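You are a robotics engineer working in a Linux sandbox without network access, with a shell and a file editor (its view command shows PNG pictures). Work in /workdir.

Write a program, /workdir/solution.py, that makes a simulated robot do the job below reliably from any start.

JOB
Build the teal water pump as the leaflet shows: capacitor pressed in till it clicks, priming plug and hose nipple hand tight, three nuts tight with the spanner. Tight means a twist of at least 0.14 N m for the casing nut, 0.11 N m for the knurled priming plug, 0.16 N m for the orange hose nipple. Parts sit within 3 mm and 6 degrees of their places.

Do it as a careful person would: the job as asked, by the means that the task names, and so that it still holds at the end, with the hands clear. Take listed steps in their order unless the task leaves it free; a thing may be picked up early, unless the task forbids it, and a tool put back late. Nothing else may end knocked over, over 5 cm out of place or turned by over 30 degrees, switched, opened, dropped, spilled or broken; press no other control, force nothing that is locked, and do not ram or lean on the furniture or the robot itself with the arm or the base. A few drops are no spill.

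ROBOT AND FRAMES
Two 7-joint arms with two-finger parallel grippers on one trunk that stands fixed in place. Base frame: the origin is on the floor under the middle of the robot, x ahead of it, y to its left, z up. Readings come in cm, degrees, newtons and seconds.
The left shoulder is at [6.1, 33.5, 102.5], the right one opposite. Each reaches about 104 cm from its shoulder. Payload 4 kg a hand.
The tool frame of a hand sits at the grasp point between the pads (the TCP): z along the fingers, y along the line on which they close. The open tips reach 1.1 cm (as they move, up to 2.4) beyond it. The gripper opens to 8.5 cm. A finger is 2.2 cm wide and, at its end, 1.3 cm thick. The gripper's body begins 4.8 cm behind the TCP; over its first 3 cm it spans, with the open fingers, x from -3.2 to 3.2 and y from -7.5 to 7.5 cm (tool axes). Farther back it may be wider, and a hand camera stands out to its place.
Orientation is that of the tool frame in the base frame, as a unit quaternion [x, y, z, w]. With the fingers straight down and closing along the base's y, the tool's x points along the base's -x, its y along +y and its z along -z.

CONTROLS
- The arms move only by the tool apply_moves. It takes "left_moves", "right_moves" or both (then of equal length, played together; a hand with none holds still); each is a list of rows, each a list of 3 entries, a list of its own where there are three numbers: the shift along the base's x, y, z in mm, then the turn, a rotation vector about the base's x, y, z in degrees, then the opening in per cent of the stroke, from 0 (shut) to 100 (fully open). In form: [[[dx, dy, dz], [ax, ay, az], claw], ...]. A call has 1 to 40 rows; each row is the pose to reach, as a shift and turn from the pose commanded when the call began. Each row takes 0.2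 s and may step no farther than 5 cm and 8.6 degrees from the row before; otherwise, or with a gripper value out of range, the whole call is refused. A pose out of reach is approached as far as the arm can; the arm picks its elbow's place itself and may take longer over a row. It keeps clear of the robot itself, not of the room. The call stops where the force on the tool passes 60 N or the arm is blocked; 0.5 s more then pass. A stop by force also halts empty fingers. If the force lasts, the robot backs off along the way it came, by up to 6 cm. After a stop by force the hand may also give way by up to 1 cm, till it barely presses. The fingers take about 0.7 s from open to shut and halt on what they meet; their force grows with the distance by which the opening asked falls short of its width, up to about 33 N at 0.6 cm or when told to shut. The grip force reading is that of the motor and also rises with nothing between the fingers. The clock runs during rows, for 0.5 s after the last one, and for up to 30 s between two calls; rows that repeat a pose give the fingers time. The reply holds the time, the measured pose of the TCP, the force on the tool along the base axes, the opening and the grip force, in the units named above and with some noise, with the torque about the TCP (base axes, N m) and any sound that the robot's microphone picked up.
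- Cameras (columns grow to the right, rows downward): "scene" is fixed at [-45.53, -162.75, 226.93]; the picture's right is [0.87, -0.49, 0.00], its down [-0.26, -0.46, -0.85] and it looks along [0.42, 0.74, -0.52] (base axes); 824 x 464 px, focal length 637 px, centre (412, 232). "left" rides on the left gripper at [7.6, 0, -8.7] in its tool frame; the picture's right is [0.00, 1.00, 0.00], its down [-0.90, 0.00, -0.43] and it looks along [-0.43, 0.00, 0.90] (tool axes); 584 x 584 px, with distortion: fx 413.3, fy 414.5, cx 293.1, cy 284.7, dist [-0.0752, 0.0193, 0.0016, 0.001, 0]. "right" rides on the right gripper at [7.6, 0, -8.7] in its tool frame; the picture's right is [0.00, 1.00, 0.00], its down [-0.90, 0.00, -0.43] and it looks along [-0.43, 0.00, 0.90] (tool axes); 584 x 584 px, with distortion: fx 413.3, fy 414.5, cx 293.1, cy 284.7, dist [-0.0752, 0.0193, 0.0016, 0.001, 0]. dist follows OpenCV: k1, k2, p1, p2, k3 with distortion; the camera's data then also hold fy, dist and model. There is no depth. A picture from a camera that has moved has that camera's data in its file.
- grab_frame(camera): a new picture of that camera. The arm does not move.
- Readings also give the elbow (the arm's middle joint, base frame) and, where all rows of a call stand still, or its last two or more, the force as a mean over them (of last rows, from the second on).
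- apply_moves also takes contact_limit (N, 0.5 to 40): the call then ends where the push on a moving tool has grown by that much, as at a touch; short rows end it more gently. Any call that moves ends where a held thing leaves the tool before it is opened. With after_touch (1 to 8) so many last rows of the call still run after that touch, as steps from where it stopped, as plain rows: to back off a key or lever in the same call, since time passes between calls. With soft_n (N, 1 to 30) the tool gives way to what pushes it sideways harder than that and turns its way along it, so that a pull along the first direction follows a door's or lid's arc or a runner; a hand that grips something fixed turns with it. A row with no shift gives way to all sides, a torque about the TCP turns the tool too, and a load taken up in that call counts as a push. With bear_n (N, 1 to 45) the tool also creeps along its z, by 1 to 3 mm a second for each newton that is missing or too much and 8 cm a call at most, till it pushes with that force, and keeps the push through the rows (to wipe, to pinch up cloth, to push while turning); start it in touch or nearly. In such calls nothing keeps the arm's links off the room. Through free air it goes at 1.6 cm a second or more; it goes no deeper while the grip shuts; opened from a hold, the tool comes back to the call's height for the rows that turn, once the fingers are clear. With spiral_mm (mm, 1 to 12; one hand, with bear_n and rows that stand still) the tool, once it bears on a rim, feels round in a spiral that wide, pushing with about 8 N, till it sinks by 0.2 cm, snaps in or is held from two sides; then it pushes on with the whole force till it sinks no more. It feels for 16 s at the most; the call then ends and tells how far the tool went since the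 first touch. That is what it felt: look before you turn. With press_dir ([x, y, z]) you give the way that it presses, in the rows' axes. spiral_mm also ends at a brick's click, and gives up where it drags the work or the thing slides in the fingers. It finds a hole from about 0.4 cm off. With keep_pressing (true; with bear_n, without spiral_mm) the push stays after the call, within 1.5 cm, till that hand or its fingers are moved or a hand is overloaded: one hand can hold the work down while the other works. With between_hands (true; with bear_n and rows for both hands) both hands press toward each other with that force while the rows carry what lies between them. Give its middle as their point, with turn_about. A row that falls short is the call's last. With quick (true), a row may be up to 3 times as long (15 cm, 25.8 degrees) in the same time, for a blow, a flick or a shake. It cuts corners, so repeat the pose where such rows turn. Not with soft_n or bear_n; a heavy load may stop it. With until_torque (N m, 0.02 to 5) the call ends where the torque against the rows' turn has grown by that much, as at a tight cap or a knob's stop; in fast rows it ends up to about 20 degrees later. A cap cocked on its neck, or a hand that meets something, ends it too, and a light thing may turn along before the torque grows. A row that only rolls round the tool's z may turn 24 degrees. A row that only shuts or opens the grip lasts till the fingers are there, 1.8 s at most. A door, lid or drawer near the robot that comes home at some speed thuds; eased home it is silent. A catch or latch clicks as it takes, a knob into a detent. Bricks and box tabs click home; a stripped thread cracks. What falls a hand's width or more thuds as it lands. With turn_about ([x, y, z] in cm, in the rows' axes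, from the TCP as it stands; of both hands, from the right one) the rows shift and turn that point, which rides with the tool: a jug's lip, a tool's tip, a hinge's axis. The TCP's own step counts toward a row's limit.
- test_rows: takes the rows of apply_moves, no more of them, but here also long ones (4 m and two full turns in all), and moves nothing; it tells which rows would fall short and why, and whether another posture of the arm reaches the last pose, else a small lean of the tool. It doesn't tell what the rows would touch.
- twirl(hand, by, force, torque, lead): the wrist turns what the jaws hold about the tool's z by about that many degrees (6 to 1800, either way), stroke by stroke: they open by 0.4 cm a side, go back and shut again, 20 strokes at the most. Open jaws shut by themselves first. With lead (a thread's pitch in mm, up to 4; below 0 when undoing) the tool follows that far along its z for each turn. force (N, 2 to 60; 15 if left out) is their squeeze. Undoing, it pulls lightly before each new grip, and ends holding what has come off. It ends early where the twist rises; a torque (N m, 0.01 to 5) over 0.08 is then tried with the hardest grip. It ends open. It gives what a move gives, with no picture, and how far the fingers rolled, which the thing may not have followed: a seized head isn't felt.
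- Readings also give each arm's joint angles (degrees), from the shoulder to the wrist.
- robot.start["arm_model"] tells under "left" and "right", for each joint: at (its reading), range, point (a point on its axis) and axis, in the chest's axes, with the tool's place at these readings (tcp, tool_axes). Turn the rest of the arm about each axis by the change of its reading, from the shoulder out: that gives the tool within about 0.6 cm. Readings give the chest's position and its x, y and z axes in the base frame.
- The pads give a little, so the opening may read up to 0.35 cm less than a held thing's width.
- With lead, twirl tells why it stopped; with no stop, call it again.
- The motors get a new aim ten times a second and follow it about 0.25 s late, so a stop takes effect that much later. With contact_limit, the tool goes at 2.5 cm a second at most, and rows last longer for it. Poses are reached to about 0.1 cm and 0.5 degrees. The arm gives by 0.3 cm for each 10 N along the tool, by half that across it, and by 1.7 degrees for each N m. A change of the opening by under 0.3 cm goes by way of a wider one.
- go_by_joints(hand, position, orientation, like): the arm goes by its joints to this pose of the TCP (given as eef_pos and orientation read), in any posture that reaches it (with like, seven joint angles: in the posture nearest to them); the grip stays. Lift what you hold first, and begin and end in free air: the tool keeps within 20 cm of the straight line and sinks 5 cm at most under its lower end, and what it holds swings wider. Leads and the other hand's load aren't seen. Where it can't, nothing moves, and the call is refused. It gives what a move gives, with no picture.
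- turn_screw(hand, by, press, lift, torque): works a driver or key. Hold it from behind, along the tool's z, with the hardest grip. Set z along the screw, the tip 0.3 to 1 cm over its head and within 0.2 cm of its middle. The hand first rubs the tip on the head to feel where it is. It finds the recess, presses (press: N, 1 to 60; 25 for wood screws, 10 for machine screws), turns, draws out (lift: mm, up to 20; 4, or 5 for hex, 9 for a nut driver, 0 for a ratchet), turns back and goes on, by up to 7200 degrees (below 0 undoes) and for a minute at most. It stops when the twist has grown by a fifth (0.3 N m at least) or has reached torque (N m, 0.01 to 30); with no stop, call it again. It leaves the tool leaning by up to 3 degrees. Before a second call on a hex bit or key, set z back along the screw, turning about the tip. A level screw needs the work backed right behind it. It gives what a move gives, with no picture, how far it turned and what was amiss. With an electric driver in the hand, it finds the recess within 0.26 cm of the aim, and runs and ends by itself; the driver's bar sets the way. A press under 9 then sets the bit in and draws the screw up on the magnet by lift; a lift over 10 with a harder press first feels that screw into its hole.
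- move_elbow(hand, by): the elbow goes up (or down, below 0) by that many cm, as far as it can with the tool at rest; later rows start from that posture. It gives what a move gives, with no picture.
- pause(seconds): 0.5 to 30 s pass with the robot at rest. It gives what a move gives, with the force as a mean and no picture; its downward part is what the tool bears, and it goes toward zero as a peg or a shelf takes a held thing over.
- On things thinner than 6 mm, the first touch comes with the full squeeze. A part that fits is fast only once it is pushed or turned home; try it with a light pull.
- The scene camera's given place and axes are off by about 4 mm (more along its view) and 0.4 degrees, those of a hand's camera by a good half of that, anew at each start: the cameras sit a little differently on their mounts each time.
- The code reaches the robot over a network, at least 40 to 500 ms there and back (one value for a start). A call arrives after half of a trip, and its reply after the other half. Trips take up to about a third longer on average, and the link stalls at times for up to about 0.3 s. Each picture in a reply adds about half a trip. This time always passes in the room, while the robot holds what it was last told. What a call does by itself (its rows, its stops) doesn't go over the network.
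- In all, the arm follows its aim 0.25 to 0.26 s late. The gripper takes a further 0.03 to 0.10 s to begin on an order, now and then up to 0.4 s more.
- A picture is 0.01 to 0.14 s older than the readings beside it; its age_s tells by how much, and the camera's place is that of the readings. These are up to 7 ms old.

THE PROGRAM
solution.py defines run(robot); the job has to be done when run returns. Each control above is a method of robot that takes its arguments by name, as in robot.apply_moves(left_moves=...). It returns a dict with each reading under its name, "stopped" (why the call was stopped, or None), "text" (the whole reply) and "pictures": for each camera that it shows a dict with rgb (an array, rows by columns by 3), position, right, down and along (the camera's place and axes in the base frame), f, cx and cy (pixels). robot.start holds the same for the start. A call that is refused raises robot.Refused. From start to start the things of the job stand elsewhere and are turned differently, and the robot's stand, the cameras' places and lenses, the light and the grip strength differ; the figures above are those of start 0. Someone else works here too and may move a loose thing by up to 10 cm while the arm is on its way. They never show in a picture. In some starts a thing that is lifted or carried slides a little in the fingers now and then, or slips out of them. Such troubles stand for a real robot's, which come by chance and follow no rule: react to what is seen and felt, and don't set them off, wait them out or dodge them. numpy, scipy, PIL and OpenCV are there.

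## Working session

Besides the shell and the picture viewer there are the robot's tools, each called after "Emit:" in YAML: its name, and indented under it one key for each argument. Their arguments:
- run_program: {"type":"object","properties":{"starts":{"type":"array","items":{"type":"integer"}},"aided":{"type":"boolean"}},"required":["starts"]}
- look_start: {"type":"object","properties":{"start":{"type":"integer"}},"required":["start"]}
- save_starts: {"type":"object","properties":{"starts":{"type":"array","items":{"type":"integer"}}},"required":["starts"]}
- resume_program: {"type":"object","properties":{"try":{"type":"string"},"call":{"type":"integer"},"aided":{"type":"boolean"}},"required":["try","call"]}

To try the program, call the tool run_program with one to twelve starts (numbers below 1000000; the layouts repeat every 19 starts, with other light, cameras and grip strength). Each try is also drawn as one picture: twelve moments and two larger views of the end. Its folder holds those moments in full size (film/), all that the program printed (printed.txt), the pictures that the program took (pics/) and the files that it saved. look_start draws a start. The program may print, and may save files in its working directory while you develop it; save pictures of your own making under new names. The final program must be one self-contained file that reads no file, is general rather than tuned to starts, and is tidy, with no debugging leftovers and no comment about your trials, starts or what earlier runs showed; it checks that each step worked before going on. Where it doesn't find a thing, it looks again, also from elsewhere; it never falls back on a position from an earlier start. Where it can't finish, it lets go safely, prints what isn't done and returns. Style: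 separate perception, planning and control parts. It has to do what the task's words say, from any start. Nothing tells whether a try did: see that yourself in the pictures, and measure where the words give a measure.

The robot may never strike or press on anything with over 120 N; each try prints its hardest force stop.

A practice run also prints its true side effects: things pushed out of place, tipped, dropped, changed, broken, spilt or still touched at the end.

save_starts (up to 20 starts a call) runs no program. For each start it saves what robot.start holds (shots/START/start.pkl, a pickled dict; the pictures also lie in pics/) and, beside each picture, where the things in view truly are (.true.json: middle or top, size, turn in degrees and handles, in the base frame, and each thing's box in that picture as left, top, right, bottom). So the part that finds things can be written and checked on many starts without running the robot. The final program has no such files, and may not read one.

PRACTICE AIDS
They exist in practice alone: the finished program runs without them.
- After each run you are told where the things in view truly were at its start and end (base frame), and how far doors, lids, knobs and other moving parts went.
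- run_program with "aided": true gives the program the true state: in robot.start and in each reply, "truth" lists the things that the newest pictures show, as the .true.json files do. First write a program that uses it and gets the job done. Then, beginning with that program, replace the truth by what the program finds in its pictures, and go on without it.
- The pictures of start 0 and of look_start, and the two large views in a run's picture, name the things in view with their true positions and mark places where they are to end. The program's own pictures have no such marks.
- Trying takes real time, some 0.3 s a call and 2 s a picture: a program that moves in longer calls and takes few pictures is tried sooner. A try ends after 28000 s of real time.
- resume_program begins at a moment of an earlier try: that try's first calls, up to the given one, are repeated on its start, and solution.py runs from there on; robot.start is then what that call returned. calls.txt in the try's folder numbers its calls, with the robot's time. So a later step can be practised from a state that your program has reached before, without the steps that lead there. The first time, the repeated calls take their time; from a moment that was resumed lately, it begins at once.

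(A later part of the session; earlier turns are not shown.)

```bash
cd /workdir; cat dev/src/10_head* dev/src/20_parts*
```

```text
"""Builds the teal water pump of the leaflet with the left arm.

Lengths are in cm and angles in degrees.  A pose is a 4 x 4 matrix in the base frame.
"""
import copy
import itertools
from dataclasses import dataclass, field

import cv2
import numpy as np
from scipy.ndimage import maximum_filter
from scipy.optimize import least_squares
from scipy.spatial.transform import Rotation

UP = np.array([0.0, 0.0, 1.0])


class Failed(Exception):
    """A step of the job did not work."""


class Dropped(Failed):
    """The held thing has left the fingers."""


# ======================================================================================
# Geometry
# ======================================================================================

def unit(v):
    return np.asarray(v, float) / np.linalg.norm(v, axis=-1, keepdims=True)


def wrap(angle, period=360.0):
    return (angle + period / 2) % period - period / 2


def polar(radius, angle, z=0.0):
    return np.array([radius * np.cos(np.radians(angle)), radius * np.sin(np.radians(angle)), z])


def bearing_of(v):
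    return float(np.degrees(np.arctan2(v[1], v[0])))


def turn(axis, angle):
    return Rotation.from_rotvec(unit(axis) * angle, degrees=True).as_matrix()


def frame(position=(0, 0, 0), rotation=None):
    pose = np.eye(4)
    pose[:3, 3] = position
    if rotation is not None:
        pose[:3, :3] = rotation
    return pose


def upright(position, yaw=0.0):
    return frame(position, turn(UP, yaw))


def inverse(pose):
    return frame(-pose[:3, :3].T @ pose[:3, 3], pose[:3, :3].T)


def place(pose, points):
    return np.asarray(points, float) @ pose[:3, :3].T + pose[:3, 3]


def shifted(pose, shift):
    return frame(pose[:3, 3] + shift, pose[:3, :3])


def raised(pose, height):
    return shifted(pose, UP * height)


def turned(pose, angle, centre, axis=UP):
    rotation = turn(axis, angle)
    return frame(centre + rotation @ (pose[:3, 3] - centre), rotation @ pose[:3, :3])


def yaw_of(pose):
    return bearing_of(pose[:3, 0])


def lean_of(pose):
    return float(np.degrees(np.arccos(np.clip(pose[2, 2], -1, 1))))


def turn_between(start, end):
    return Rotation.from_matrix(end[:3, :3] @ start[:3, :3].T).as_rotvec(degrees=True)


def gap(a, b):
    """Level distance between two poses."""
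    return float(np.linalg.norm(a[:2, 3] - b[:2, 3]))


def hand_axes(yaw, tilt=0.0):
    """Fingers down, leaning by tilt toward yaw, the camera on the side they lean to."""
    return turn(UP, yaw) @ turn([0, 1, 0], -tilt) @ np.diag([1.0, -1.0, -1.0])


def tip_reach(width):
    """How far the finger tips stand beyond the tool point at an opening."""
    return float(np.sqrt(5.75 ** 2 - (width / 2 - 0.55) ** 2) - 3.3)


def finger_boxes(width):
    """Boxes in the tool's frame that hold the fingers and their links, as ranges of x, y and z."""
    half, tip = width / 2, tip_reach(width)
    boxes = np.array([[(-1.15, 1.15), (half - 0.05, half + 1.4), (tip - 4.0, tip + 0.05)],
                      [(-1.5, 1.5), (half + 0.4, half + 2.6), (tip - 5.6, tip - 3.2)],
                      [(-2.0, 2.0), (1.6, half + 2.6), (-6.3, tip - 5.2)]])
    return np.vstack([boxes, boxes * [[1], [-1], [1]]])


def box_points(box, count=2):
    return np.array(list(itertools.product(*(np.linspace(*span, count) for span in box))))


# ======================================================================================
# The parts: each in its own frame, z up from its foot
# ======================================================================================

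STUD_CIRCLE = 5.6
STUD_ANGLES = (0.0, 120.0, -120.0)
STUD_TOP = 14.88
SHAFT_TOP = 16.4
CUP = np.array([-7.63, 0.0, 6.55])
PLUG_PORT = polar(5.6, -60.0, 4.97)
NIPPLE_PORT = np.array([0.0, 0.0, 6.15])


@dataclass
class Outline:
    """Edges of a part as points with their directions; rods add view-dependent sides."""
    points: np.ndarray = field(default_factory=lambda: np.zeros((0, 3)))
    tangents: np.ndarray = field(default_factory=lambda: np.zeros((0, 3)))
    rods: tuple = ()

    def __add__(self, other):
        return Outline(np.vstack([self.points, other.points]),
                       np.vstack([self.tangents, other.tangents]), self.rods + other.rods)

    def moved(self, pose):
        rods = tuple((place(pose, a), place(pose, b), r) for a, b, r in self.rods)
        return Outline(place(pose, self.points), self.tangents @ pose[:3, :3].T, rods)

    def seen_from(self, eye):
        points, tangents = [self.points], [self.tangents]
        for a, b, radius in self.rods:
            if abs(unit(b - a) @ unit(eye - a)) > 0.98:
                continue
            side = radius * unit(np.cross(b - a, eye - a))
            for sign in (-1, 1):
                line = path([a + sign * side, b + sign * side])
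                points.append(line.points)
                tangents.append(line.tangents)
        return np.vstack(points), np.vstack(tangents)


def ring(radius, z, centre=(0, 0, 0), arc=(0.0, 360.0)):
    count = max(4, int((18 + 9 * radius) * (arc[1] - arc[0]) / 360))
    angles = arc[0] + (np.arange(count) + 0.5) / count * (arc[1] - arc[0])
    return Outline(np.array([polar(radius, a, z) + [centre[0], centre[1], 0] for a in angles]),
                   np.array([polar(1, a + 90) for a in angles]))


def path(corners, step=0.25):
    outline = Outline()
    for a, b in zip(np.array(corners[:-1], float), np.array(corners[1:], float)):
        count = max(3, int(np.linalg.norm(b - a) / step))
        along = (np.arange(count)[:, None] + 0.5) / count
        outline += Outline(a + along * (b - a), np.tile(unit(b - a), (count, 1)))
    return outline


def rod(radius, low, high, centre=(0, 0, 0)):
    return Outline(rods=((np.array([centre[0], centre[1], low]),
                          np.array([centre[0], centre[1], high]), radius),))


def hexagon(across_flats, z):
    """A hexagon with a corner on the x axis."""
    return path([polar(across_flats / np.sqrt(3), 60 * k, z) for k in range(7)], 0.15)


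def threefold(outline):
    return sum((outline.moved(upright((0, 0, 0), a)) for a in STUD_ANGLES), Outline())


def ear(z):
    centre = (STUD_CIRCLE, 0, 0)
    return ring(0.467, z, centre) + ring(0.98, z, centre, (-80, 80))


def flatted(radius, flat, z):
    """A circle with a flat that faces -y."""
    half = np.degrees(np.arccos(flat / radius))
    return (ring(radius, z, arc=(half - 90, 270 - half))
            + path([polar(radius, -90 - half, z), polar(radius, half - 90, z)], 0.08))


def vanes():
    """The hollow sides of the impeller's six vanes."""
    curve = path([polar(r, 6.3 + 57 * np.log(r / 2), 0.98) for r in np.linspace(1.3, 2.75, 4)])
    return sum((curve.moved(upright((0, 0, 0), a)) for a in range(0, 360, 60)), Outline())


@dataclass(eq=False)
class Part:
    name: str
    outline: Outline
    circles: tuple          # (radius, z) of the edges round its axis that give it away
    radius: float
    height: float
    rest: float             # how high its foot stands over the bench when laid out
    period: float = 0.0     # the turn after which it looks the same; 0 for a round part
    colour: str = "grey"
    spots: tuple = ()       # (radius, z) of the faces that show that colour


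def crowned(part, height, below=Outline()):
    """The pump as it looks from above with a part uppermost."""
    return Part("pump", STUDS + below + part.outline.moved(frame(UP * height)),
                tuple((r, z + height) for r, z in part.circles), HOUSING.radius, STUD_TOP, 0.0, 120,
                part.colour, tuple((r, z + height) for r, z in part.spots))


STUDS = threefold(ring(0.3, STUD_TOP, (STUD_CIRCLE, 0, 0)) + rod(0.4, 13.6, 14.7, (STUD_CIRCLE, 0, 0)))
CUP_RIM = ring(1.55, 6.5, CUP) + ring(1.83, 6.57, CUP)
HOUSING_RIM = (ring(4.34, 11.08) + ring(4.67, 11.12)
               + threefold(ring(0.92, 11.13, (STUD_CIRCLE, 0, 0), (-120, 120))))
SHIELD_RIM = threefold(ear(1.59) + ring(4.7, 1.6, arc=(18, 102))) + ring(3.5, 2.05)
STUD_END = ring(0.3, 0.0)
SHAFT_END = flatted(0.555, 0.42, 13.4)
SPANNER_RING = ring(1.02, 0.8) + ring(0.73, 0.8)
SPANNER_SHANK = sum((path([(1.4, s * 0.66, 0.55), (4.0, s * 0.55, 0.55), (10.5, s * 0.62, 0.55),
                           (13.4, s * 0.82, 0.55)], 0.4) for s in (-1, 1)), Outline())

HOUSING = Part("housing", HOUSING_RIM + ring(2.24, 9.6) + CUP_RIM + STUDS,
               ((4.34, 11.08), (4.67, 11.12), (2.24, 9.6)), 5.6, STUD_TOP, 0.0, 360)
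CAPACITOR = Part("capacitor", ring(1.5, 5.7) + rod(1.5, 2.8, 5.5), ((1.5, 5.7),), 1.5, 5.8, 1.8,
                 0, "white", ((1.2, 5.7),))
ROTOR = Part("rotor", ring(1.37, 6.85) + ring(2.08, 6.8) + ring(0.77, 8.2) + ring(0.58, 8.2) + SHAFT_END
             + rod(0.6, 8.4, 11.3) + rod(2.2, 2.0, 6.4), ((1.37, 6.85), (2.08, 6.8), (0.555, 13.4)),
             2.2, 13.4, 1.6, 360, "grey", ((1.7, 6.85),))
BEARING = Part("bearing", ring(0.6, 0.93) + ring(0.86, 0.93) + ring(1.36, 0.9) + ring(1.57, 0.9),
               ((0.6, 0.93), (0.86, 0.93), (1.36, 0.9), (1.57, 0.9)), 1.6, 1.0, 1.0, 0,
               "grey", ((1.1, 0.9),))
SHIELD = Part("end shield", ring(0.72, 2.63) + ring(2.04, 2.6) + ring(3.12, 2.06) + SHIELD_RIM,
              ((0.72, 2.63), (2.04, 2.6), (3.12, 2.06), (4.7, 1.6)), 4.7, 2.6, 0.0, 120,
              "grey", ((1.4, 2.6), (4.1, 1.6)))
GASKET = Part("gasket", ring(3.66, 0.2) + ring(4.49, 0.2), ((3.66, 0.2), (4.49, 0.2)), 4.5, 0.2,
              2.0, 0, "red", ((4.07, 0.2),))
SEAL = Part("shaft seal", ring(0.615, 1.39) + ring(1.2, 1.4), ((0.615, 1.39), (1.2, 1.4)), 1.2, 1.4,
            1.0, 0, "black", ((0.9, 1.4),))
IMPELLER = Part("impeller", ring(0.7, 1.5) + ring(1.06, 1.45) + ring(2.88, 0.18) + vanes(),
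                ((0.7, 1.5), (1.06, 1.45), (2.88, 0.18)), 2.9, 1.5, 1.0, 60, "brass", ((2.0, 0.4),))
CASING = Part("casing", ring(1.04, 6.12) + ring(1.76, 6.1) + ring(3.7, 4.38) + ring(4.1, 3.81)
              + threefold(ear(1.0)) + ring(0.525, 4.95, PLUG_PORT) + ring(0.92, 4.93, PLUG_PORT),
              ((1.04, 6.12), (1.76, 6.1), (4.1, 3.81)), 4.6, 6.2, 0.0, 360, "teal", ((2.8, 4.4),))
NUT = Part("nut", ring(0.4, 0.64) + hexagon(1.3, 0.58), ((0.4, 0.64), (0.68, 0.58)), 0.75, 0.65, 1.2,
           60, "grey", ((0.53, 0.64),))
PLUG = Part("priming plug", ring(1.0, 2.18) + rod(1.1, 1.0, 2.0), ((1.04, 2.18),), 1.1, 2.2, 1.0, 0,
            "brass", ((0.3, 2.2), (0.7, 2.2)))
NIPPLE = Part("hose nipple", ring(0.575, 4.71) + ring(0.82, 4.71) + ring(1.6, 2.28),
              ((0.575, 4.71), (0.82, 4.71), (1.6, 2.28)), 1.65, 4.7, 0.9, 0, "red", ((1.3, 2.3),))
SPANNER = Part("spanner", SPANNER_RING + SPANNER_SHANK
               + ring(1.46, 0.6, (15.05, -0.1, 0), (80, 150)) + ring(1.46, 0.6, (15.05, -0.1, 0), (215, 300)),
               ((1.02, 0.8), (0.73, 0.8)), 1.05, 0.9, 1.3, 360, "grey", ((0.88, 0.8),))

SHIELDED = crowned(SHIELD, 10.8)
GASKETED = crowned(GASKET, 12.4, SHIELD_RIM.moved(frame(UP * 10.8)))
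CLOSED = crowned(CASING, 12.58)
```

```bash
cd /workdir; cat dev/src/30_percept*
```

```text
# ======================================================================================
# Perception
# ======================================================================================

def edge_field(image):
    """Edges as ridges of height about 1, their direction doubled so that polarity drops out."""
    smooth = cv2.GaussianBlur(image, (0, 0), 0.7)
    gx, gy = (cv2.Sobel(smooth, cv2.CV_32F, *order, scale=1 / 8) for order in ((1, 0), (0, 1)))
    xx, yy, xy = (gx * gx).sum(2), (gy * gy).sum(2), (gx * gy).sum(2)
    peak = cv2.GaussianBlur(cv2.dilate(xx + yy, np.ones((3, 3))), (0, 0), 1.0)
    return np.dstack([xx - yy, 2 * xy]) / (peak + 30.0)[..., None]


def sample(image, pixels):
    grid = np.clip(pixels, -9, 9999).astype(np.float32).reshape(-1, pixels.shape[-2], 2)
    return cv2.remap(image, grid, None, cv2.INTER_LINEAR).reshape(*pixels.shape[:-1], -1)


class View:
    """A picture of the hand camera with the camera's place."""

    def __init__(self, picture, tool, width, mount):
        self.rgb = picture["rgb"]
        self.matrix = np.array([[picture["f"], 0, picture["cx"]],
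                                [0, picture.get("fy", picture["f"]), picture["cy"]], [0, 0, 1.0]])
        self.dist = np.array(picture.get("dist", np.zeros(5)), float)
        axes = np.array([picture["right"], picture["down"], picture["along"]]).T
        self.given = frame(picture["position"], Rotation.from_matrix(axes).as_matrix())
        self.tool, self.width = tool, width
        self.correct(mount)
        self.fields = {}
        self.white = self.cast()

    def correct(self, mount):
        self.pose = self.given @ mount
        self.eye = self.pose[:3, 3]
        self.clear = self.clear_of_fingers()

    def clear_of_fingers(self):
        mask = np.ones(self.rgb.shape[:2], np.float32)
        for box in finger_boxes(self.width):
            self.paint(mask, place(self.tool, box_points(box)), 0)
        mask[-42:] = 0
        return mask

    def paint(self, mask, points, value):
        cv2.fillConvexPoly(mask, cv2.convexHull(self.project(points).round().astype(np.int32)), value)

    def masked(self, points, clear):
        """The same view with the patch round some points hidden or uncovered."""
        view = copy.copy(self)
        view.clear, view.fields = self.clear.copy(), {}
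        view.paint(view.clear, points, float(clear))
        return view

    def cast(self):
        """The picture's colour cast, from the grey fingers."""
        fingers = self.rgb[cv2.erode(1 - self.clear, np.ones((15, 15))) > 0][::7].astype(float) + 1
        return np.median(fingers / fingers[:, 1:2], axis=0)

    def project(self, points):
        local = (points - self.eye) @ self.pose[:3, :3]
        depth = np.maximum(local[..., 2], 0.5)
        x, y = np.clip(local[..., 0] / depth, -1.5, 1.5), np.clip(local[..., 1] / depth, -1.5, 1.5)
        k1, k2, p1, p2, k3 = self.dist
        r2 = x * x + y * y
        gain = 1 + r2 * (k1 + r2 * (k2 + r2 * k3))
        u = x * gain + 2 * p1 * x * y + p2 * (r2 + 2 * x * x)
        v = y * gain + p1 * (r2 + 2 * y * y) + 2 * p2 * x * y
        return np.stack([u * self.matrix[0, 0] + self.matrix[0, 2],
                         v * self.matrix[1, 1] + self.matrix[1, 2]], -1)

    def rays(self, pixels):
        """Directions of pixels in the camera's axes."""
        flat = cv2.undistortPoints(np.reshape(pixels, (-1, 1, 2)).astype(float), self.matrix, self.dist)
        return np.c_[flat[:, 0], np.ones(len(flat))]

    def pixels_per_cm(self, point):
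        return self.matrix[0, 0] / np.linalg.norm(point - self.eye)

    def edges(self, blur=0):
        """The edge field, blurred by so many pixels, and the finger mask as a third layer."""
        if blur not in self.fields:
            if blur:
                edges = cv2.GaussianBlur(self.edges()[..., :2], (0, 0), blur) * np.hypot(1, blur * 0.8)
            else:
                edges = edge_field(self.rgb.astype(np.float32)) * self.clear[..., None]
            self.fields[blur] = np.dstack([edges, self.clear]).astype(np.float32)
        return self.fields[blur]

    def plan(self, xs, ys, z):
        """The picture as seen on a level plane, with its mask; rows go with x, columns with y."""
        grid = np.stack(np.broadcast_arrays(xs[:, None], ys[None, :], z), -1)
        pixels = self.project(grid)
        return sample(self.rgb, pixels).astype(np.float32), sample(self.clear, pixels)[..., 0]


def calibrate(views):
    """The camera's true place on its mount, from features that several views share."""
    sift = cv2.SIFT_create(contrastThreshold=0.015, enable_precise_upscale=True)
    features = []
    for view in views:
        grey = cv2.cvtColor(view.rgb, cv2.COLOR_RGB2GRAY)
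        mask = cv2.erode(view.clear, np.ones((15, 15))).astype(np.uint8)
        points, descriptors = sift.detectAndCompute(grey, mask)
        features.append((view.rays([p.pt for p in points]), descriptors))
    pairs = []
    for (i, (rays_i, desc_i)), (j, (rays_j, desc_j)) in itertools.combinations(enumerate(features), 2):
        for best, second in cv2.BFMatcher().knnMatch(desc_i, desc_j, k=2):
            if best.distance < 0.75 * second.distance:
                pairs.append((i, j, rays_i[best.queryIdx], rays_j[best.trainIdx]))
    if len(pairs) < 100:
        raise Failed("too few features to calibrate the hand camera")
    first, second, rays_a, rays_b = (np.array(column) for column in zip(*pairs))
    given = np.array([view.given for view in views])

    def mount_of(x):
        return frame(x[:3], Rotation.from_rotvec(x[3:], degrees=True).as_matrix())

    def misses(x):
        poses = given @ mount_of(x)
        a = np.einsum("nij,nj->ni", poses[first, :3, :3], rays_a)
        b = np.einsum("nij,nj->ni", poses[second, :3, :3], rays_b)
        base = poses[second, :3, 3] - poses[first, :3, 3]
        spread = np.sqrt((np.cross(base, a) ** 2).sum(1) + (np.cross(base, b) ** 2).sum(1))
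        return np.r_[views[0].matrix[0, 0] * (np.cross(a, b) * base).sum(1) / spread, x]

    x = np.zeros(6)
    for scale in (3.0, 1.0, 0.4):
        x = least_squares(misses, x, loss="cauchy", f_scale=scale).x
    return mount_of(x)


def agreement(views, outline, poses, blur=0.0):
    """How well the outline lies on the pictures' edges at each pose: about 0 to 1."""
    poses = np.reshape(poses, (-1, 4, 4))
    total, weight = np.zeros(len(poses)), np.zeros(len(poses))
    for view in views:
        points, tangents = outline.seen_from(place(inverse(poses[0]), view.eye))
        axes = poses[:, :3, :3].transpose(0, 2, 1)
        world = points @ axes + poses[:, None, :3, 3]
        pixels = view.project(world)
        along = view.project(world + 0.01 * tangents @ axes) - pixels
        u, v = along[..., 0], along[..., 1]
        level = min(6, int(round(blur * view.pixels_per_cm(poses[0, :3, 3]))))
        found = sample(view.edges(level), pixels)
        match = (found[..., 0] * (v * v - u * u) - found[..., 1] * 2 * u * v) / (u * u + v * v + 1e-12)
        total += match.mean(1)
        weight += found[..., 2].mean(1)
    return total / np.maximum(weight, 0.6)


def refine(views, outline, pose, spread, pull=0.0, axes=np.eye(3)):
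    """Fits an outline near a pose.

    spread: how far it may be off along and about the axes, six numbers.
    pull: how strongly the fit is drawn back to the given pose.
    """
    rng = np.random.default_rng(0)
    spread = np.array(spread, float)
    centre = place(pose, outline.seen_from(UP + 99)[0].mean(0))
    free = spread > 0
    mean, scatter = np.zeros(free.sum()), np.eye(free.sum()) * 0.5
    count = 40 * free.sum()

    def poses_of(steps):
        full = np.zeros((len(steps), 6))
        full[:, free] = steps * spread[free]
        rotations = Rotation.from_rotvec(full[:, 3:] @ axes.T, degrees=True).as_matrix()
        poses = np.tile(np.eye(4), (len(steps), 1, 1))
        poses[:, :3, :3] = rotations @ pose[:3, :3]
        poses[:, :3, 3] = centre + rotations @ (pose[:3, 3] - centre) + full[:, :3] @ axes.T
        return poses

    for blur in (0.3, 0.2, 0.12, 0.06, 0.04, 0.0, 0.0, 0.0, 0.0, 0.0):
        steps = mean + rng.standard_normal((count, len(mean))) @ scatter.T
        steps[0] = mean
        scores = agreement(views, outline, poses_of(steps), blur * min(0.6, spread[:3].max()))
        scores -= pull * (steps ** 2).sum(1)
        elite = steps[np.argsort(-scores)[:count // 8]]
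        mean = elite.mean(0)
        scatter = np.linalg.cholesky(0.85 * np.atleast_2d(np.cov(elite.T)) + 0.15 * scatter @ scatter.T)
    best = poses_of(mean[None])[0]
    return best, float(agreement(views, outline, best)[0])


def best_yaw(views, outline, pose, period, blur=0.1):
    options = [turned(pose, a, pose[:3, 3], pose[:3, 2]) for a in np.arange(-period / 2, period / 2, 1.0)]
    return options[int(np.argmax(agreement(views, Outline(outline.points, outline.tangents), options, blur)))]


def colour_share(views, part, pose):
    """The share of the part's faces that show its colour; glare counts as half."""
    if not part.spots:
        return 1.0
    points = place(pose, np.vstack([ring(r, z).points for r, z in part.spots]))
    shares = []
    for view in views:
        pixels = view.project(points)
        seen = sample(view.clear, pixels)[:, 0] > 0.9
        if seen.sum() < 5:
            continue
        r, g, b = ((sample(view.rgb, pixels)[seen] + 1.0) / view.white).T
        level = np.median(view.rgb[:340:8, ::8])
        neutral = (r < 1.35 * b) & (g < 1.35 * r)
        tests = {"grey": neutral, "white": neutral & (g > 1.2 * level),
                 "black": (r < 1.5 * b) & (g < 1.4 * r) & (g < 1.1 * level),
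                 "red": r > 1.3 * g, "teal": g > 1.3 * r, "brass": (g > 1.25 * b) & (r / g < 1.12 + 0.12 * g / b)}
        shares.append(np.maximum(tests[part.colour], 0.5 * (g > 235)).mean())
    return float(np.mean(shares)) if shares else 0.0


def circle_peaks(views, part, foot, area, count):
    """Places in an area (x from, x to, y from, y to) where the part's circles show."""
    step = 0.1 if part.radius < 2.5 else 0.15
    pad = max(r for r, _ in part.circles) + 0.5
    xs, ys = (np.arange(low - pad, high + pad, step) for low, high in (area[:2], area[2:]))
    total, weight = np.zeros((2, len(xs), len(ys)), np.float32)
    for view in views:
        plans = {}
        for radius, z in part.circles:
            key = round(z / 0.3)
            if key not in plans:
                image, clear = view.plan(xs, ys, foot + z)
                clear = cv2.erode(clear, np.ones((5, 5)))
                plans[key] = edge_field(image) * clear[..., None], clear
            edges, clear = plans[key]
            half = int(radius / step) + 4
            row, column = np.mgrid[-half:half + 1, -half:half + 1] * step
            band = np.exp(-0.5 * ((np.hypot(row, column) - radius) / (0.7 * step)) ** 2)
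            band /= band.sum()
            angle = 2 * np.arctan2(row, column)
            total += cv2.filter2D(edges[..., 0], -1, band * np.cos(angle))
            total += cv2.filter2D(edges[..., 1], -1, band * np.sin(angle))
            weight += cv2.filter2D(clear, -1, band)
    score = total / (weight + 0.5 * len(part.circles))
    inside = (((xs >= area[0]) & (xs <= area[1]))[:, None] & (ys >= area[2]) & (ys <= area[3]))
    peaks = np.argwhere((score == maximum_filter(score, 7)) & inside)
    peaks = peaks[np.argsort(-score[tuple(peaks.T)])[:count]]
    return [np.array([xs[i], ys[j], foot]) for i, j in peaks]


def showing(views, point, count):
    """The views that show a point best."""
    seen = [view for view in views if sample(view.clear, view.project(point[None]))[0, 0] > 0.5]
    return sorted(seen, key=lambda view: -unit(view.eye - point)[2] * view.pixels_per_cm(point))[:count]


def detect(views, part, foot, area, taken=(), count=6, rise=0.0):
    """Upright poses of a part in an area with their scores, the best first.

    taken: (pose, radius) of places that belong to other things.
    rise: how far the height of its foot is in doubt.
    """
    found = []
    spots = [spot for spot in circle_peaks(views, part, foot, area, 8 * count)
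             if all(gap(frame(spot), pose) > radius for pose, radius in taken)
             and colour_share(views, part, frame(spot)) > 0.3]
    for spot in spots[:count]:
        near = showing(views, spot + UP * part.circles[0][1], 4)
        if not near:
            continue
        pose = frame(spot)
        if part.period:
            pose = best_yaw(near, part.outline, pose, part.period)
        spin = min(10.0, 12.0 / part.radius) if part.period else 0.0
        pose, score = refine(near, part.outline, pose, (0.2, 0.2, rise, 0, 0, spin))
        if all(gap(pose, other) > part.radius for other, _ in found):
            found.append((pose, score * min(1.0, 0.4 + colour_share(near, part, pose))))
    return sorted(found, key=lambda item: -item[1])


def around(pose, reach):
    return pose[0, 3] - reach, pose[0, 3] + reach, pose[1, 3] - reach, pose[1, 3] + reach


def in_hand(view, part, held):
    """The pose of a held part in the tool's frame, and its score; it may have slid between the pads."""
    expected, axes = view.tool @ held, view.tool[:3, :3]
    if part is ROTOR:
        view = view.masked(place(expected, ring(0.9, part.height).points), clear=True)
    spread = (0.15, 0.15, 0.12, 1, 1.5, 4.0 if part.period else 0.0)
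    pose, score = refine([view], part.outline, expected, spread, 0.01, axes)
    pads = place(view.tool, [0, 0, tip_reach(view.width) - 0.8])
    slides = np.array(list(itertools.product(np.arange(-1.2, 1.21, 0.1), np.arange(-0.6, 1.21, 0.2))))
    options = np.array([turned(pose, pitch, pads, axes[:, 1]) for pitch in np.arange(-18, 19, 2.0)])
    options = np.repeat(options[None], len(slides), 0)
    options[..., :3, 3] += (slides @ axes[:, ::2].T)[:, None]
    options = options.reshape(-1, 4, 4)
    for index in np.argsort(-agreement([view], part.outline, options, 0.05))[:3]:
        slid, better = refine([view], part.outline, options[index], spread, 0.005, axes)
        if better > score + 0.06:
            pose, score = slid, better - 0.05
    return inverse(view.tool) @ pose, score


def past(view, part, held):
    """The view without what a held part covers."""
    points = part.outline.points
    return view if part is GASKET else view.masked(place(view.tool @ held, np.r_[points, points * [1, 1, 0]]), False)


def with_flat_found(view, pose):
    """The impeller's pose turned so that its model's flat lies where its bore is filled in."""
    patch = np.array([[x, y, 1.45] for x in (-0.2, 0, 0.2) for y in (-0.54, -0.6)])
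    options = [turned(pose, a, pose[:3, 3]) for a in range(0, 360, 60)]
    light = [sample(view.rgb, view.project(place(option, patch)))[:, :2].mean() for option in options]
    edge = agreement([view], path([(-0.4, -0.48, 1.42), (0.4, -0.48, 1.42)], 0.08), options, 0.03)
    return options[int(np.argmax(light / np.max(light) + edge))]


def sight_ring(view, ring_pose, stud, handle):
    """The spanner's pose, the end of the stud that shows through its ring, and the turn of the nut."""
    ring_pose = refine([view], SPANNER_RING, ring_pose, (0.15, 0.15, 0.1, 0, 0, 0), 0.01)[0]
    end = refine([view], STUD_END, frame(stud), (0.25, 0.25, 0, 0, 0, 0))[0]
    nut = upright(end[:3, 3] - UP * (STUD_TOP - NUT_SEAT), handle)
    return ring_pose, end[:3, 3], yaw_of(best_yaw([view], hexagon(1.3, 0.58), nut, 60, 0.0))
```

```bash
cd /workdir; cat dev/src/40_plan* dev/src/50_arm*
```

```text
# ======================================================================================
# Planning
# ======================================================================================

CAMERA_AT = np.array([7.6, 0.0, -8.7])
CAMERA_LOOK = unit([-0.43, 0.0, 0.903])
LEVEL_TILT = 25.5           # at this lean of the hand its camera looks straight down
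HAND_BODY = ((-3.8, 3.8), (-3.8, 3.8), (-14.0, -4.8))
HAND_CAMERA = ((5.0, 10.0), (-2.2, 2.2), (-11.5, -7.5))
WRIST_BACK = 30.95
WRIST_REACH = 72.3


def view_pose(target, distance, yaw=0.0, tilt=LEVEL_TILT):
    """The hand's pose from which its camera looks at a point."""
    axes = hand_axes(yaw, tilt)
    return frame(target - axes @ (distance * CAMERA_LOOK + CAMERA_AT), axes)


@dataclass
class Grip:
    """Where the fingers take a part: its width there, and the height of the tips' lowest corner."""
    width: float
    low: float
    tilt: float = 0.0
    depth: float = 0.4      # how far behind the tips the pads cross the part's axis
    spare: float = 1.6      # how much wider the fingers open to reach round it
    offset: tuple = (0, 0)  # of the fingers from the part's axis: toward the camera, and to the left
    yaw: float = 0.0        # of the hand on the part
    period: float = 0.0     # the turn after which the same grip fits again; 0 for any

    def pose(self, foot, yaw, tilt=None):
        tilt = self.tilt if tilt is None else tilt
        axes = hand_axes(yaw, tilt)
        height = self.low + self.depth * np.cos(np.radians(tilt)) + 1.1 * np.sin(np.radians(abs(tilt)))
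        point = foot + turn(UP, yaw) @ [*self.offset, height]
        return frame(point - axes[:, 2] * (tip_reach(self.width) - self.depth), axes)

    def yaws(self, pose):
        if not self.period:
            return np.arange(-90.0, 91.0, 5.0)
        return wrap(yaw_of(pose) + self.yaw + np.arange(0, 360, self.period))


@dataclass
class Seat:
    """Where a part goes, in the housing's frame."""
    part: Part
    grip: Grip
    foot: np.ndarray        # where its foot ends
    entry: float            # the height of its foot where it begins to go on
    period: float = 0.0     # the turn after which it fits again; 0 for any
    look: Part = None       # how the pump looks from then on, if that changes
    let_go: float = 0.0     # if not 0, the height from which it is left to slide home by itself
    twist: float = 0.0      # for a screwed fitting, the torque to give it


CUP_GRIP = Grip(3.68, 3.9, 28, 0.95, 1.8)
SPANNER_GRIP = Grip(1.35, -0.3, spare=1.05, offset=(-7.6, 0), yaw=180, period=360)

CAPACITOR_SEAT = Seat(CAPACITOR, Grip(3.0, 3.1, 25, 1.1), CUP * [1, 1, 0] + UP * 4.3, CUP[2])
ROTOR_SEAT = Seat(ROTOR, Grip(1.2, 9.4, 28, 1.6, 2.0), UP * 3.0, 9.8, 360)
BEARING_SEAT = Seat(BEARING, Grip(3.2, 0.15), UP * 11.2, SHAFT_TOP)
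SHIELD_SEAT = Seat(SHIELD, Grip(4.15, 2.13), UP * 10.8, SHAFT_TOP, 120, SHIELDED)
GASKET_SEAT = Seat(GASKET, Grip(1.0, -0.45, spare=0.7, offset=(0, -4.0), yaw=-90, period=360),
                   UP * 12.4, 14.3, look=GASKETED, let_go=14.3)
SEAL_SEAT = Seat(SEAL, Grip(2.4, 0.3), UP * 13.4, SHAFT_TOP)
IMPELLER_SEAT = Seat(IMPELLER, Grip(5.85, 0.08, spare=1.35, yaw=-6.5, period=60), UP * 14.8, SHAFT_TOP, 360)
CASING_SEAT = Seat(CASING, Grip(3.5, 4.55, 22, 0.55), UP * 12.58, STUD_TOP + 0.15, 360, CLOSED)
PLUG_SEAT = Seat(PLUG, Grip(2.2, 1.05), PLUG_PORT + UP * 11.8, 17.55, twist=0.17)
NIPPLE_SEAT = Seat(NIPPLE, Grip(3.3, 1.2), NIPPLE_PORT + UP * 11.78, 18.75, twist=0.23)

NUT_SEAT = 13.58
NUT_OFFSET = 0.65           # the pads stand this far outward of a nut, to clear the casing
NUT_STROKE = 60.0
NUT_LEAD = 0.125 * NUT_STROKE / 360
NUT_TWIST = 0.28
FITTING_LEAD = 0.17
SPANNER_ROOM = {0.0: (-80, 112), 120.0: (-112, 112), -120.0: (-112, 80)}   # from a stud's outward line

STACKING_PLACE = upright((73.5, 30.3, 0), 0.0)
SCREWING_PLACE = upright((70.4, 36.5, 0), -64.0)
PARKING_PLACE = np.array([52.0, 30.0, 28.0])
TOW_PIVOT = np.array([1.7, 0.0, 0.0])
TOW_TURN = 36.0


def clearance(pose, opening, obstacles):
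    """How far the hand stays from things given as points with all below them solid."""
    boxes = [*finger_boxes(opening), HAND_BODY, HAND_CAMERA]
    hand = place(pose, np.vstack([box_points(box, 4) for box in boxes]))
    apart = hand[:, None] - obstacles[np.linalg.norm((obstacles - pose[:3, 3])[:, :2], axis=1) < 14]
    return float(np.maximum(np.linalg.norm(apart[..., :2], axis=2), apart[..., 2]).min(initial=9.0))


def choose_grasp(kinematics, grip, pose, obstacles, goal=None, period=0.0, shun=()):
    """The hand's yaw and lean for taking a part, so that it can also be brought to a goal.

    shun: yaws at which the fingers have met something.
    """
    foot, options = pose[:3, 3], []
    for lean in (0, 6, 12, 20):
        tilt = grip.tilt + lean
        for yaw in grip.yaws(pose):
            grasp = grip.pose(foot, yaw, tilt)
            poses = [raised(grasp, 4)]
            cost = 2000 * lean + wrap(yaw - (kinematics.heading(foot) if tilt else 0.0)) ** 2
            if goal is not None and period:
                carried = upright(goal[:3, 3], yaw_of(pose) + wrap(yaw_of(goal) - yaw_of(pose), period))
                poses.append(raised(carried @ inverse(pose) @ grasp, 3))
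                cost += yaw_of(poses[1]) ** 2
            if all(kinematics.reaches(p) and abs(yaw_of(p)) < 125 for p in poses):
                cost += 1e5 * max(0.0, 0.6 - clearance(grasp, grip.width + grip.spare, obstacles))
                cost += 1e4 * sum(abs(wrap(yaw - other, 180)) < 30 for other in shun)
                options.append((cost, yaw, tilt))
        if options and min(options)[0] < 2000 * (lean + 6):
            break
    if not options:
        raise Failed("it lies out of the arm's reach")
    return min(options)[1:]


def standoff(pose, distance):
    """A pose short of another from which the camera sees past the held part."""
    yaw = yaw_of(pose)
    back = shifted(pose, polar(-distance, yaw, 1.5))
    return turned(back, -15 if lean_of(pose) > 168 else 0, back[:3, 3], polar(1, yaw + 90))


def arc(pose, centre, start, end, rows, opening):
    """Waypoints that turn the hand about an upright axis."""
    return [(turned(pose, start + (end - start) * (k + 1) / rows, centre), opening) for k in range(rows)]


def tow_path(start, goal):
    """Poses of the pump while it is drawn by its cup like a trailer: swivel, roll, swivel."""
    goal = upright([*goal[:2, 3], start[2, 3]], yaw_of(goal))
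    first, last = place(start, TOW_PIVOT), place(goal, TOW_PIVOT)
    heading = yaw_of(start) + wrap(bearing_of(first - last) - yaw_of(start), 180)
    corners = [start, goal]
    if abs(place(inverse(start), last)[1]) > 1.6:
        corners[1:1] = [upright(pivot - turn(UP, heading) @ TOW_PIVOT, heading) for pivot in (first, last)]
    poses = []
    for a, b in zip(corners, corners[1:]):
        count = 1 + int(np.linalg.norm(place(b, CUP) - place(a, CUP)) / 0.5)
        poses += [between(a, b, (k + 1) / count) for k in range(count)]
    return list(itertools.takewhile(lambda p: abs(wrap(yaw_of(p) - yaw_of(start))) <= TOW_TURN, poses))[:37]


def stands_at(pump, goal):
    """Whether the pump stands near enough to a working place."""
    x, y = (pump - goal)[:2, 3]
    return -1.0 < x < 0.7 and abs(y) < 2.5 and abs(wrap(yaw_of(pump) - yaw_of(goal))) < 7.0


def spanner_sweep(kinematics, pump, angle):
    """The directions of the handle, first and last, between which a nut can be turned."""
    outward = yaw_of(pump) + angle
    centre = place(pump, polar(STUD_CIRCLE, angle, STUD_TOP + 1.0))
    low, high = SPANNER_ROOM[angle]
    runs = [[]]
    for handle in outward + np.arange(high, low - 1, -2.0):
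        pose = SPANNER_GRIP.pose(centre, handle + 180)
        if kinematics.reaches(pose) and abs(yaw_of(pose)) < 106:
            runs[-1].append(handle)
        elif runs[-1]:
            runs.append([])
    handles = max(runs, key=len)
    if len(handles) < 18:
        raise Failed("there is no room for the spanner")
    sweeps = [(handles[k], handles[min(k + 35, len(handles) - 1)]) for k in range(max(1, len(handles) - 35))]
    return min(sweeps, key=lambda sweep: abs(wrap(np.mean(sweep) + 180)))


def between(start, end, share):
    rotation = Rotation.from_rotvec(turn_between(start, end) * share, degrees=True).as_matrix()
    return frame(start[:3, 3] + share * (end[:3, 3] - start[:3, 3]), rotation @ start[:3, :3])


class Kinematics:
    """The arm's chain of joints, to choose postures with the elbow up and inboard."""

    def __init__(self, model, chest):
        self.rest, self.range = np.array(model["at"]), np.array(model["range"])
        self.points, self.axes = np.array(model["point"]) + chest, unit(model["axis"])
        self.tool = frame(np.array(model["tcp"]) + chest, np.array(model["tool_axes"]).T)
        self.shoulder = self.points[1]

    def forward(self, angles):
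        rotations = Rotation.from_rotvec(self.axes * (angles - self.rest)[:, None], degrees=True).as_matrix()
        link, points, axes = np.eye(4), [], []
        for point, axis, rotation in zip(self.points, self.axes, rotations):
            points.append(place(link, point))
            axes.append(link[:3, :3] @ axis)
            link = link @ frame(point - rotation @ point, rotation)
        return link @ self.tool, np.array(points), np.array(axes)

    def correction(self, angles, pose, joints):
        """The least change of some joints that brings the tool to a pose, and the miss before it."""
        tool, points, axes = self.forward(angles)
        miss = np.r_[pose[:3, 3] - tool[:3, 3], 30 * np.radians(turn_between(tool, pose))]
        jacobian = np.c_[np.cross(axes, tool[:3, 3] - points), 30 * axes].T * joints
        step = np.degrees(jacobian.T @ np.linalg.solve(jacobian @ jacobian.T + 2 * np.eye(6), miss))
        return step * min(1, 20 / (np.abs(step).max() + 1e-9)), np.abs(miss).max()

    def solve(self, pose, swivel):
        angles = np.array([0, 45, swivel, 60, 0, 60, np.clip(-yaw_of(pose), -165, 165)], float)
        for _ in range(80):
            step, miss = self.correction(angles, pose, np.arange(7) != 2)
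            if miss < 0.05:
                return angles
            angles = np.clip(angles + step, self.range[:, 0] + 2, self.range[:, 1] - 2)
        return None

    def elbow_swing(self, angles, poses):
        """How far the elbow gets outboard of the shoulder while the tool goes through the poses."""
        here, points, _ = self.forward(angles)
        widest = points[3, 1]
        for pose in poses:
            count = 1 + int(np.linalg.norm(turn_between(here, pose)) / 5 + np.linalg.norm((pose - here)[:3, 3]) / 2)
            for k in range(count):
                angles = angles + self.correction(angles, between(here, pose, (k + 1) / count), 1)[0]
            here = pose
            widest = max(widest, self.forward(angles)[1][3, 1])
        return widest - self.shoulder[1]

    def posture(self, pose, ahead=()):
        """Joint angles for a pose that keep the elbow inboard, also through the poses ahead."""
        for swivel in range(10, 80, 10):
            angles = self.solve(pose, swivel)
            if angles is not None and self.elbow_swing(angles, ahead) < 3.0:
                return angles
        return None

    def stretch(self, pose):
        return float(np.linalg.norm(place(pose, [0, 0, -WRIST_BACK]) - self.shoulder))

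    def reaches(self, pose):
        return self.stretch(pose) < WRIST_REACH

    def heading(self, point):
        return bearing_of(point - self.shoulder)

    def within_reach(self, pose):
        """The pose, drawn toward the shoulder on its level as far as needed."""
        while not self.reaches(pose):
            pose = shifted(pose, polar(-0.2, self.heading(pose[:3, 3])))
        return pose


# ======================================================================================
# Control
# ======================================================================================

STROKE = 8.5
ELBOW_ROOM = 8.0


class Arm:
    """The left arm, moved by absolute poses."""

    def __init__(self, robot):
        self.robot = robot
        self.kinematics = Kinematics(robot.start["arm_model"]["left"],
                                     np.array(robot.start["chest position"]))
        self.mount = np.eye(4)
        self.opening = STROKE
        self.heard = ""
        self.load = 0.0
        self.read(robot.start)
        self.aim = self.pose

    def read(self, reply):
        self.reply = reply
        self.pose = frame(reply["left_eef_pos"], Rotation.from_quat(reply["left_orientation"]).as_matrix())
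        self.width = reply["left_width"]
        self.angles = np.array(reply["left_joint angles"])
        self.force = np.array(reply["left_force"])
        self.torque = np.array(reply["left_wrist_torque"])
        self.stopped = reply["stopped"]
        self.heard += reply["text"]
        return self.stopped

    def call(self, control, goal=None, **arguments):
        """Runs a control, keeps track of the commanded pose, and notices a lost load."""
        stopped = self.read(getattr(self.robot, control)(**arguments))
        if goal is not None and stopped and "row's line" in stopped:
            way = goal[:3, 3] - self.aim[:3, 3]
            share = (self.pose - self.aim)[:3, 3] @ way / max(way @ way, 1e-9)
            self.aim = between(self.aim, goal, np.clip(share, 0, 1))
        elif goal is not None and not stopped and np.linalg.norm((goal - self.pose)[:3, 3]) < 1.0:
            self.aim = goal
        elif control != "pause":
            self.aim = self.pose
        if self.load and (self.width < 0.6 * self.load or "left the tool" in (stopped or "")):
            self.load = 0.0
            raise Dropped("it slipped out of the fingers")
        return stopped

    def play(self, steps, **options):
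        """Runs rows given as (shift, turn, opening) from the commanded pose."""
        rows = [[[float(v) for v in np.multiply(shift, 10)], [float(v) for v in rotation],
                 float(np.clip(100 * opening / STROKE, 0, 100))] for shift, rotation, opening in steps]
        poses = [frame(self.aim[:3, 3] + shift,
                       Rotation.from_rotvec(rotation, degrees=True).as_matrix() @ self.aim[:3, :3])
                 for shift, rotation, _ in steps]
        room = max(ELBOW_ROOM, self.kinematics.elbow_swing(self.angles, []) + 2)
        if self.kinematics.elbow_swing(self.angles, poses) > room:
            raise Failed("the elbow would swing out too far")
        self.opening = steps[-1][2]
        return self.call("apply_moves", poses[-1], left_moves=rows, **options)

    def step(self, shift=(0, 0, 0), rotation=(0, 0, 0), pace=3.0, spin=6.0, hold=0, opening=None, **options):
        """Shifts and turns the hand in a straight line, by at most pace and spin a row."""
        shift, rotation = np.array(shift, float), np.array(rotation, float)
        opening = self.opening if opening is None else opening
        count = int(np.ceil(max(np.linalg.norm(shift) / pace, np.linalg.norm(rotation) / spin, 1e-6)))
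        count = min(count, 40 - hold)
        shares = [min(1, (k + 1) / count) for k in range(count + hold)]
        return self.play([(shift * s, rotation * s, opening) for s in shares], **options)

    def move(self, pose, **options):
        return self.step(pose[:3, 3] - self.aim[:3, 3], turn_between(self.aim, pose), **options)

    def follow(self, waypoints, **options):
        """Runs through (pose, opening) pairs, one to a row."""
        return self.play([(pose[:3, 3] - self.aim[:3, 3], turn_between(self.aim, pose), opening)
                          for pose, opening in waypoints], **options)

    def settle(self, pose, within=0.04, tries=6):
        """Moves to a pose and works off the error that the joints' friction leaves."""
        self.move(pose, pace=1.5, hold=3)
        for _ in range(tries):
            miss, twist = pose[:3, 3] - self.pose[:3, 3], turn_between(self.pose, pose)
            if self.stopped or (np.linalg.norm(miss * [1, 1, 0.5]) < within and np.linalg.norm(twist) < 0.4):
                break
            self.step(0.6 * miss, twist if np.linalg.norm(twist) > 0.3 else 0 * twist, hold=3)

    def swing(self, pose, ahead=()):
        """Goes to a pose in free air by the joints, which also renews the posture."""
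        angles = self.kinematics.posture(pose, ahead)
        if angles is None:
            raise Failed("a place is out of the arm's reach")
        if self.call("go_by_joints", pose, hand="left", position=pose[:3, 3].tolist(), like=angles.tolist(),
                     orientation=Rotation.from_matrix(pose[:3, :3]).as_quat().tolist()):
            raise Failed("the arm met something on its way")

    def travel(self, pose, clear, ahead=()):
        """Goes up to the clear height, across, and down to the pose."""
        def aloft(at):
            return self.kinematics.within_reach(raised(at, max(0.0, clear - at[2, 3])))

        if self.pose[2, 3] < clear - 0.5:
            self.move(aloft(self.pose))
        self.swing(aloft(pose), [pose, *ahead])
        if np.linalg.norm(self.pose[:3, 3] - pose[:3, 3]) > 0.3:
            self.move(pose)
        if self.stopped:
            raise Failed("the hand met something on its way")

    def lower(self, depth, force, pace=0.1):
        """Goes straight down; tells whether it touched something."""
        return self.step(-UP * depth, pace=pace, contact_limit=force)

    def grip(self, opening):
        self.load = 0.0
        self.step(opening=opening, hold=1)
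        return self.width

    def twist(self, centre):
        """The torque with which the hand turns a thing clockwise about an upright axis."""
        return float(self.torque[2] + np.cross(self.pose[:3, 3] - centre, self.force)[2] / 100)

    def pitching(self):
        """The torque from a push upward on a tool's tip that stands out under the camera."""
        return float(self.torque @ self.pose[:3, 1])

    def wait(self, seconds=0.5):
        self.call("pause", seconds=seconds)

    def look(self):
        self.wait()
        picture = self.robot.grab_frame(camera="left")["pictures"]["left"]
        return View(picture, self.pose, self.width, self.mount)
```

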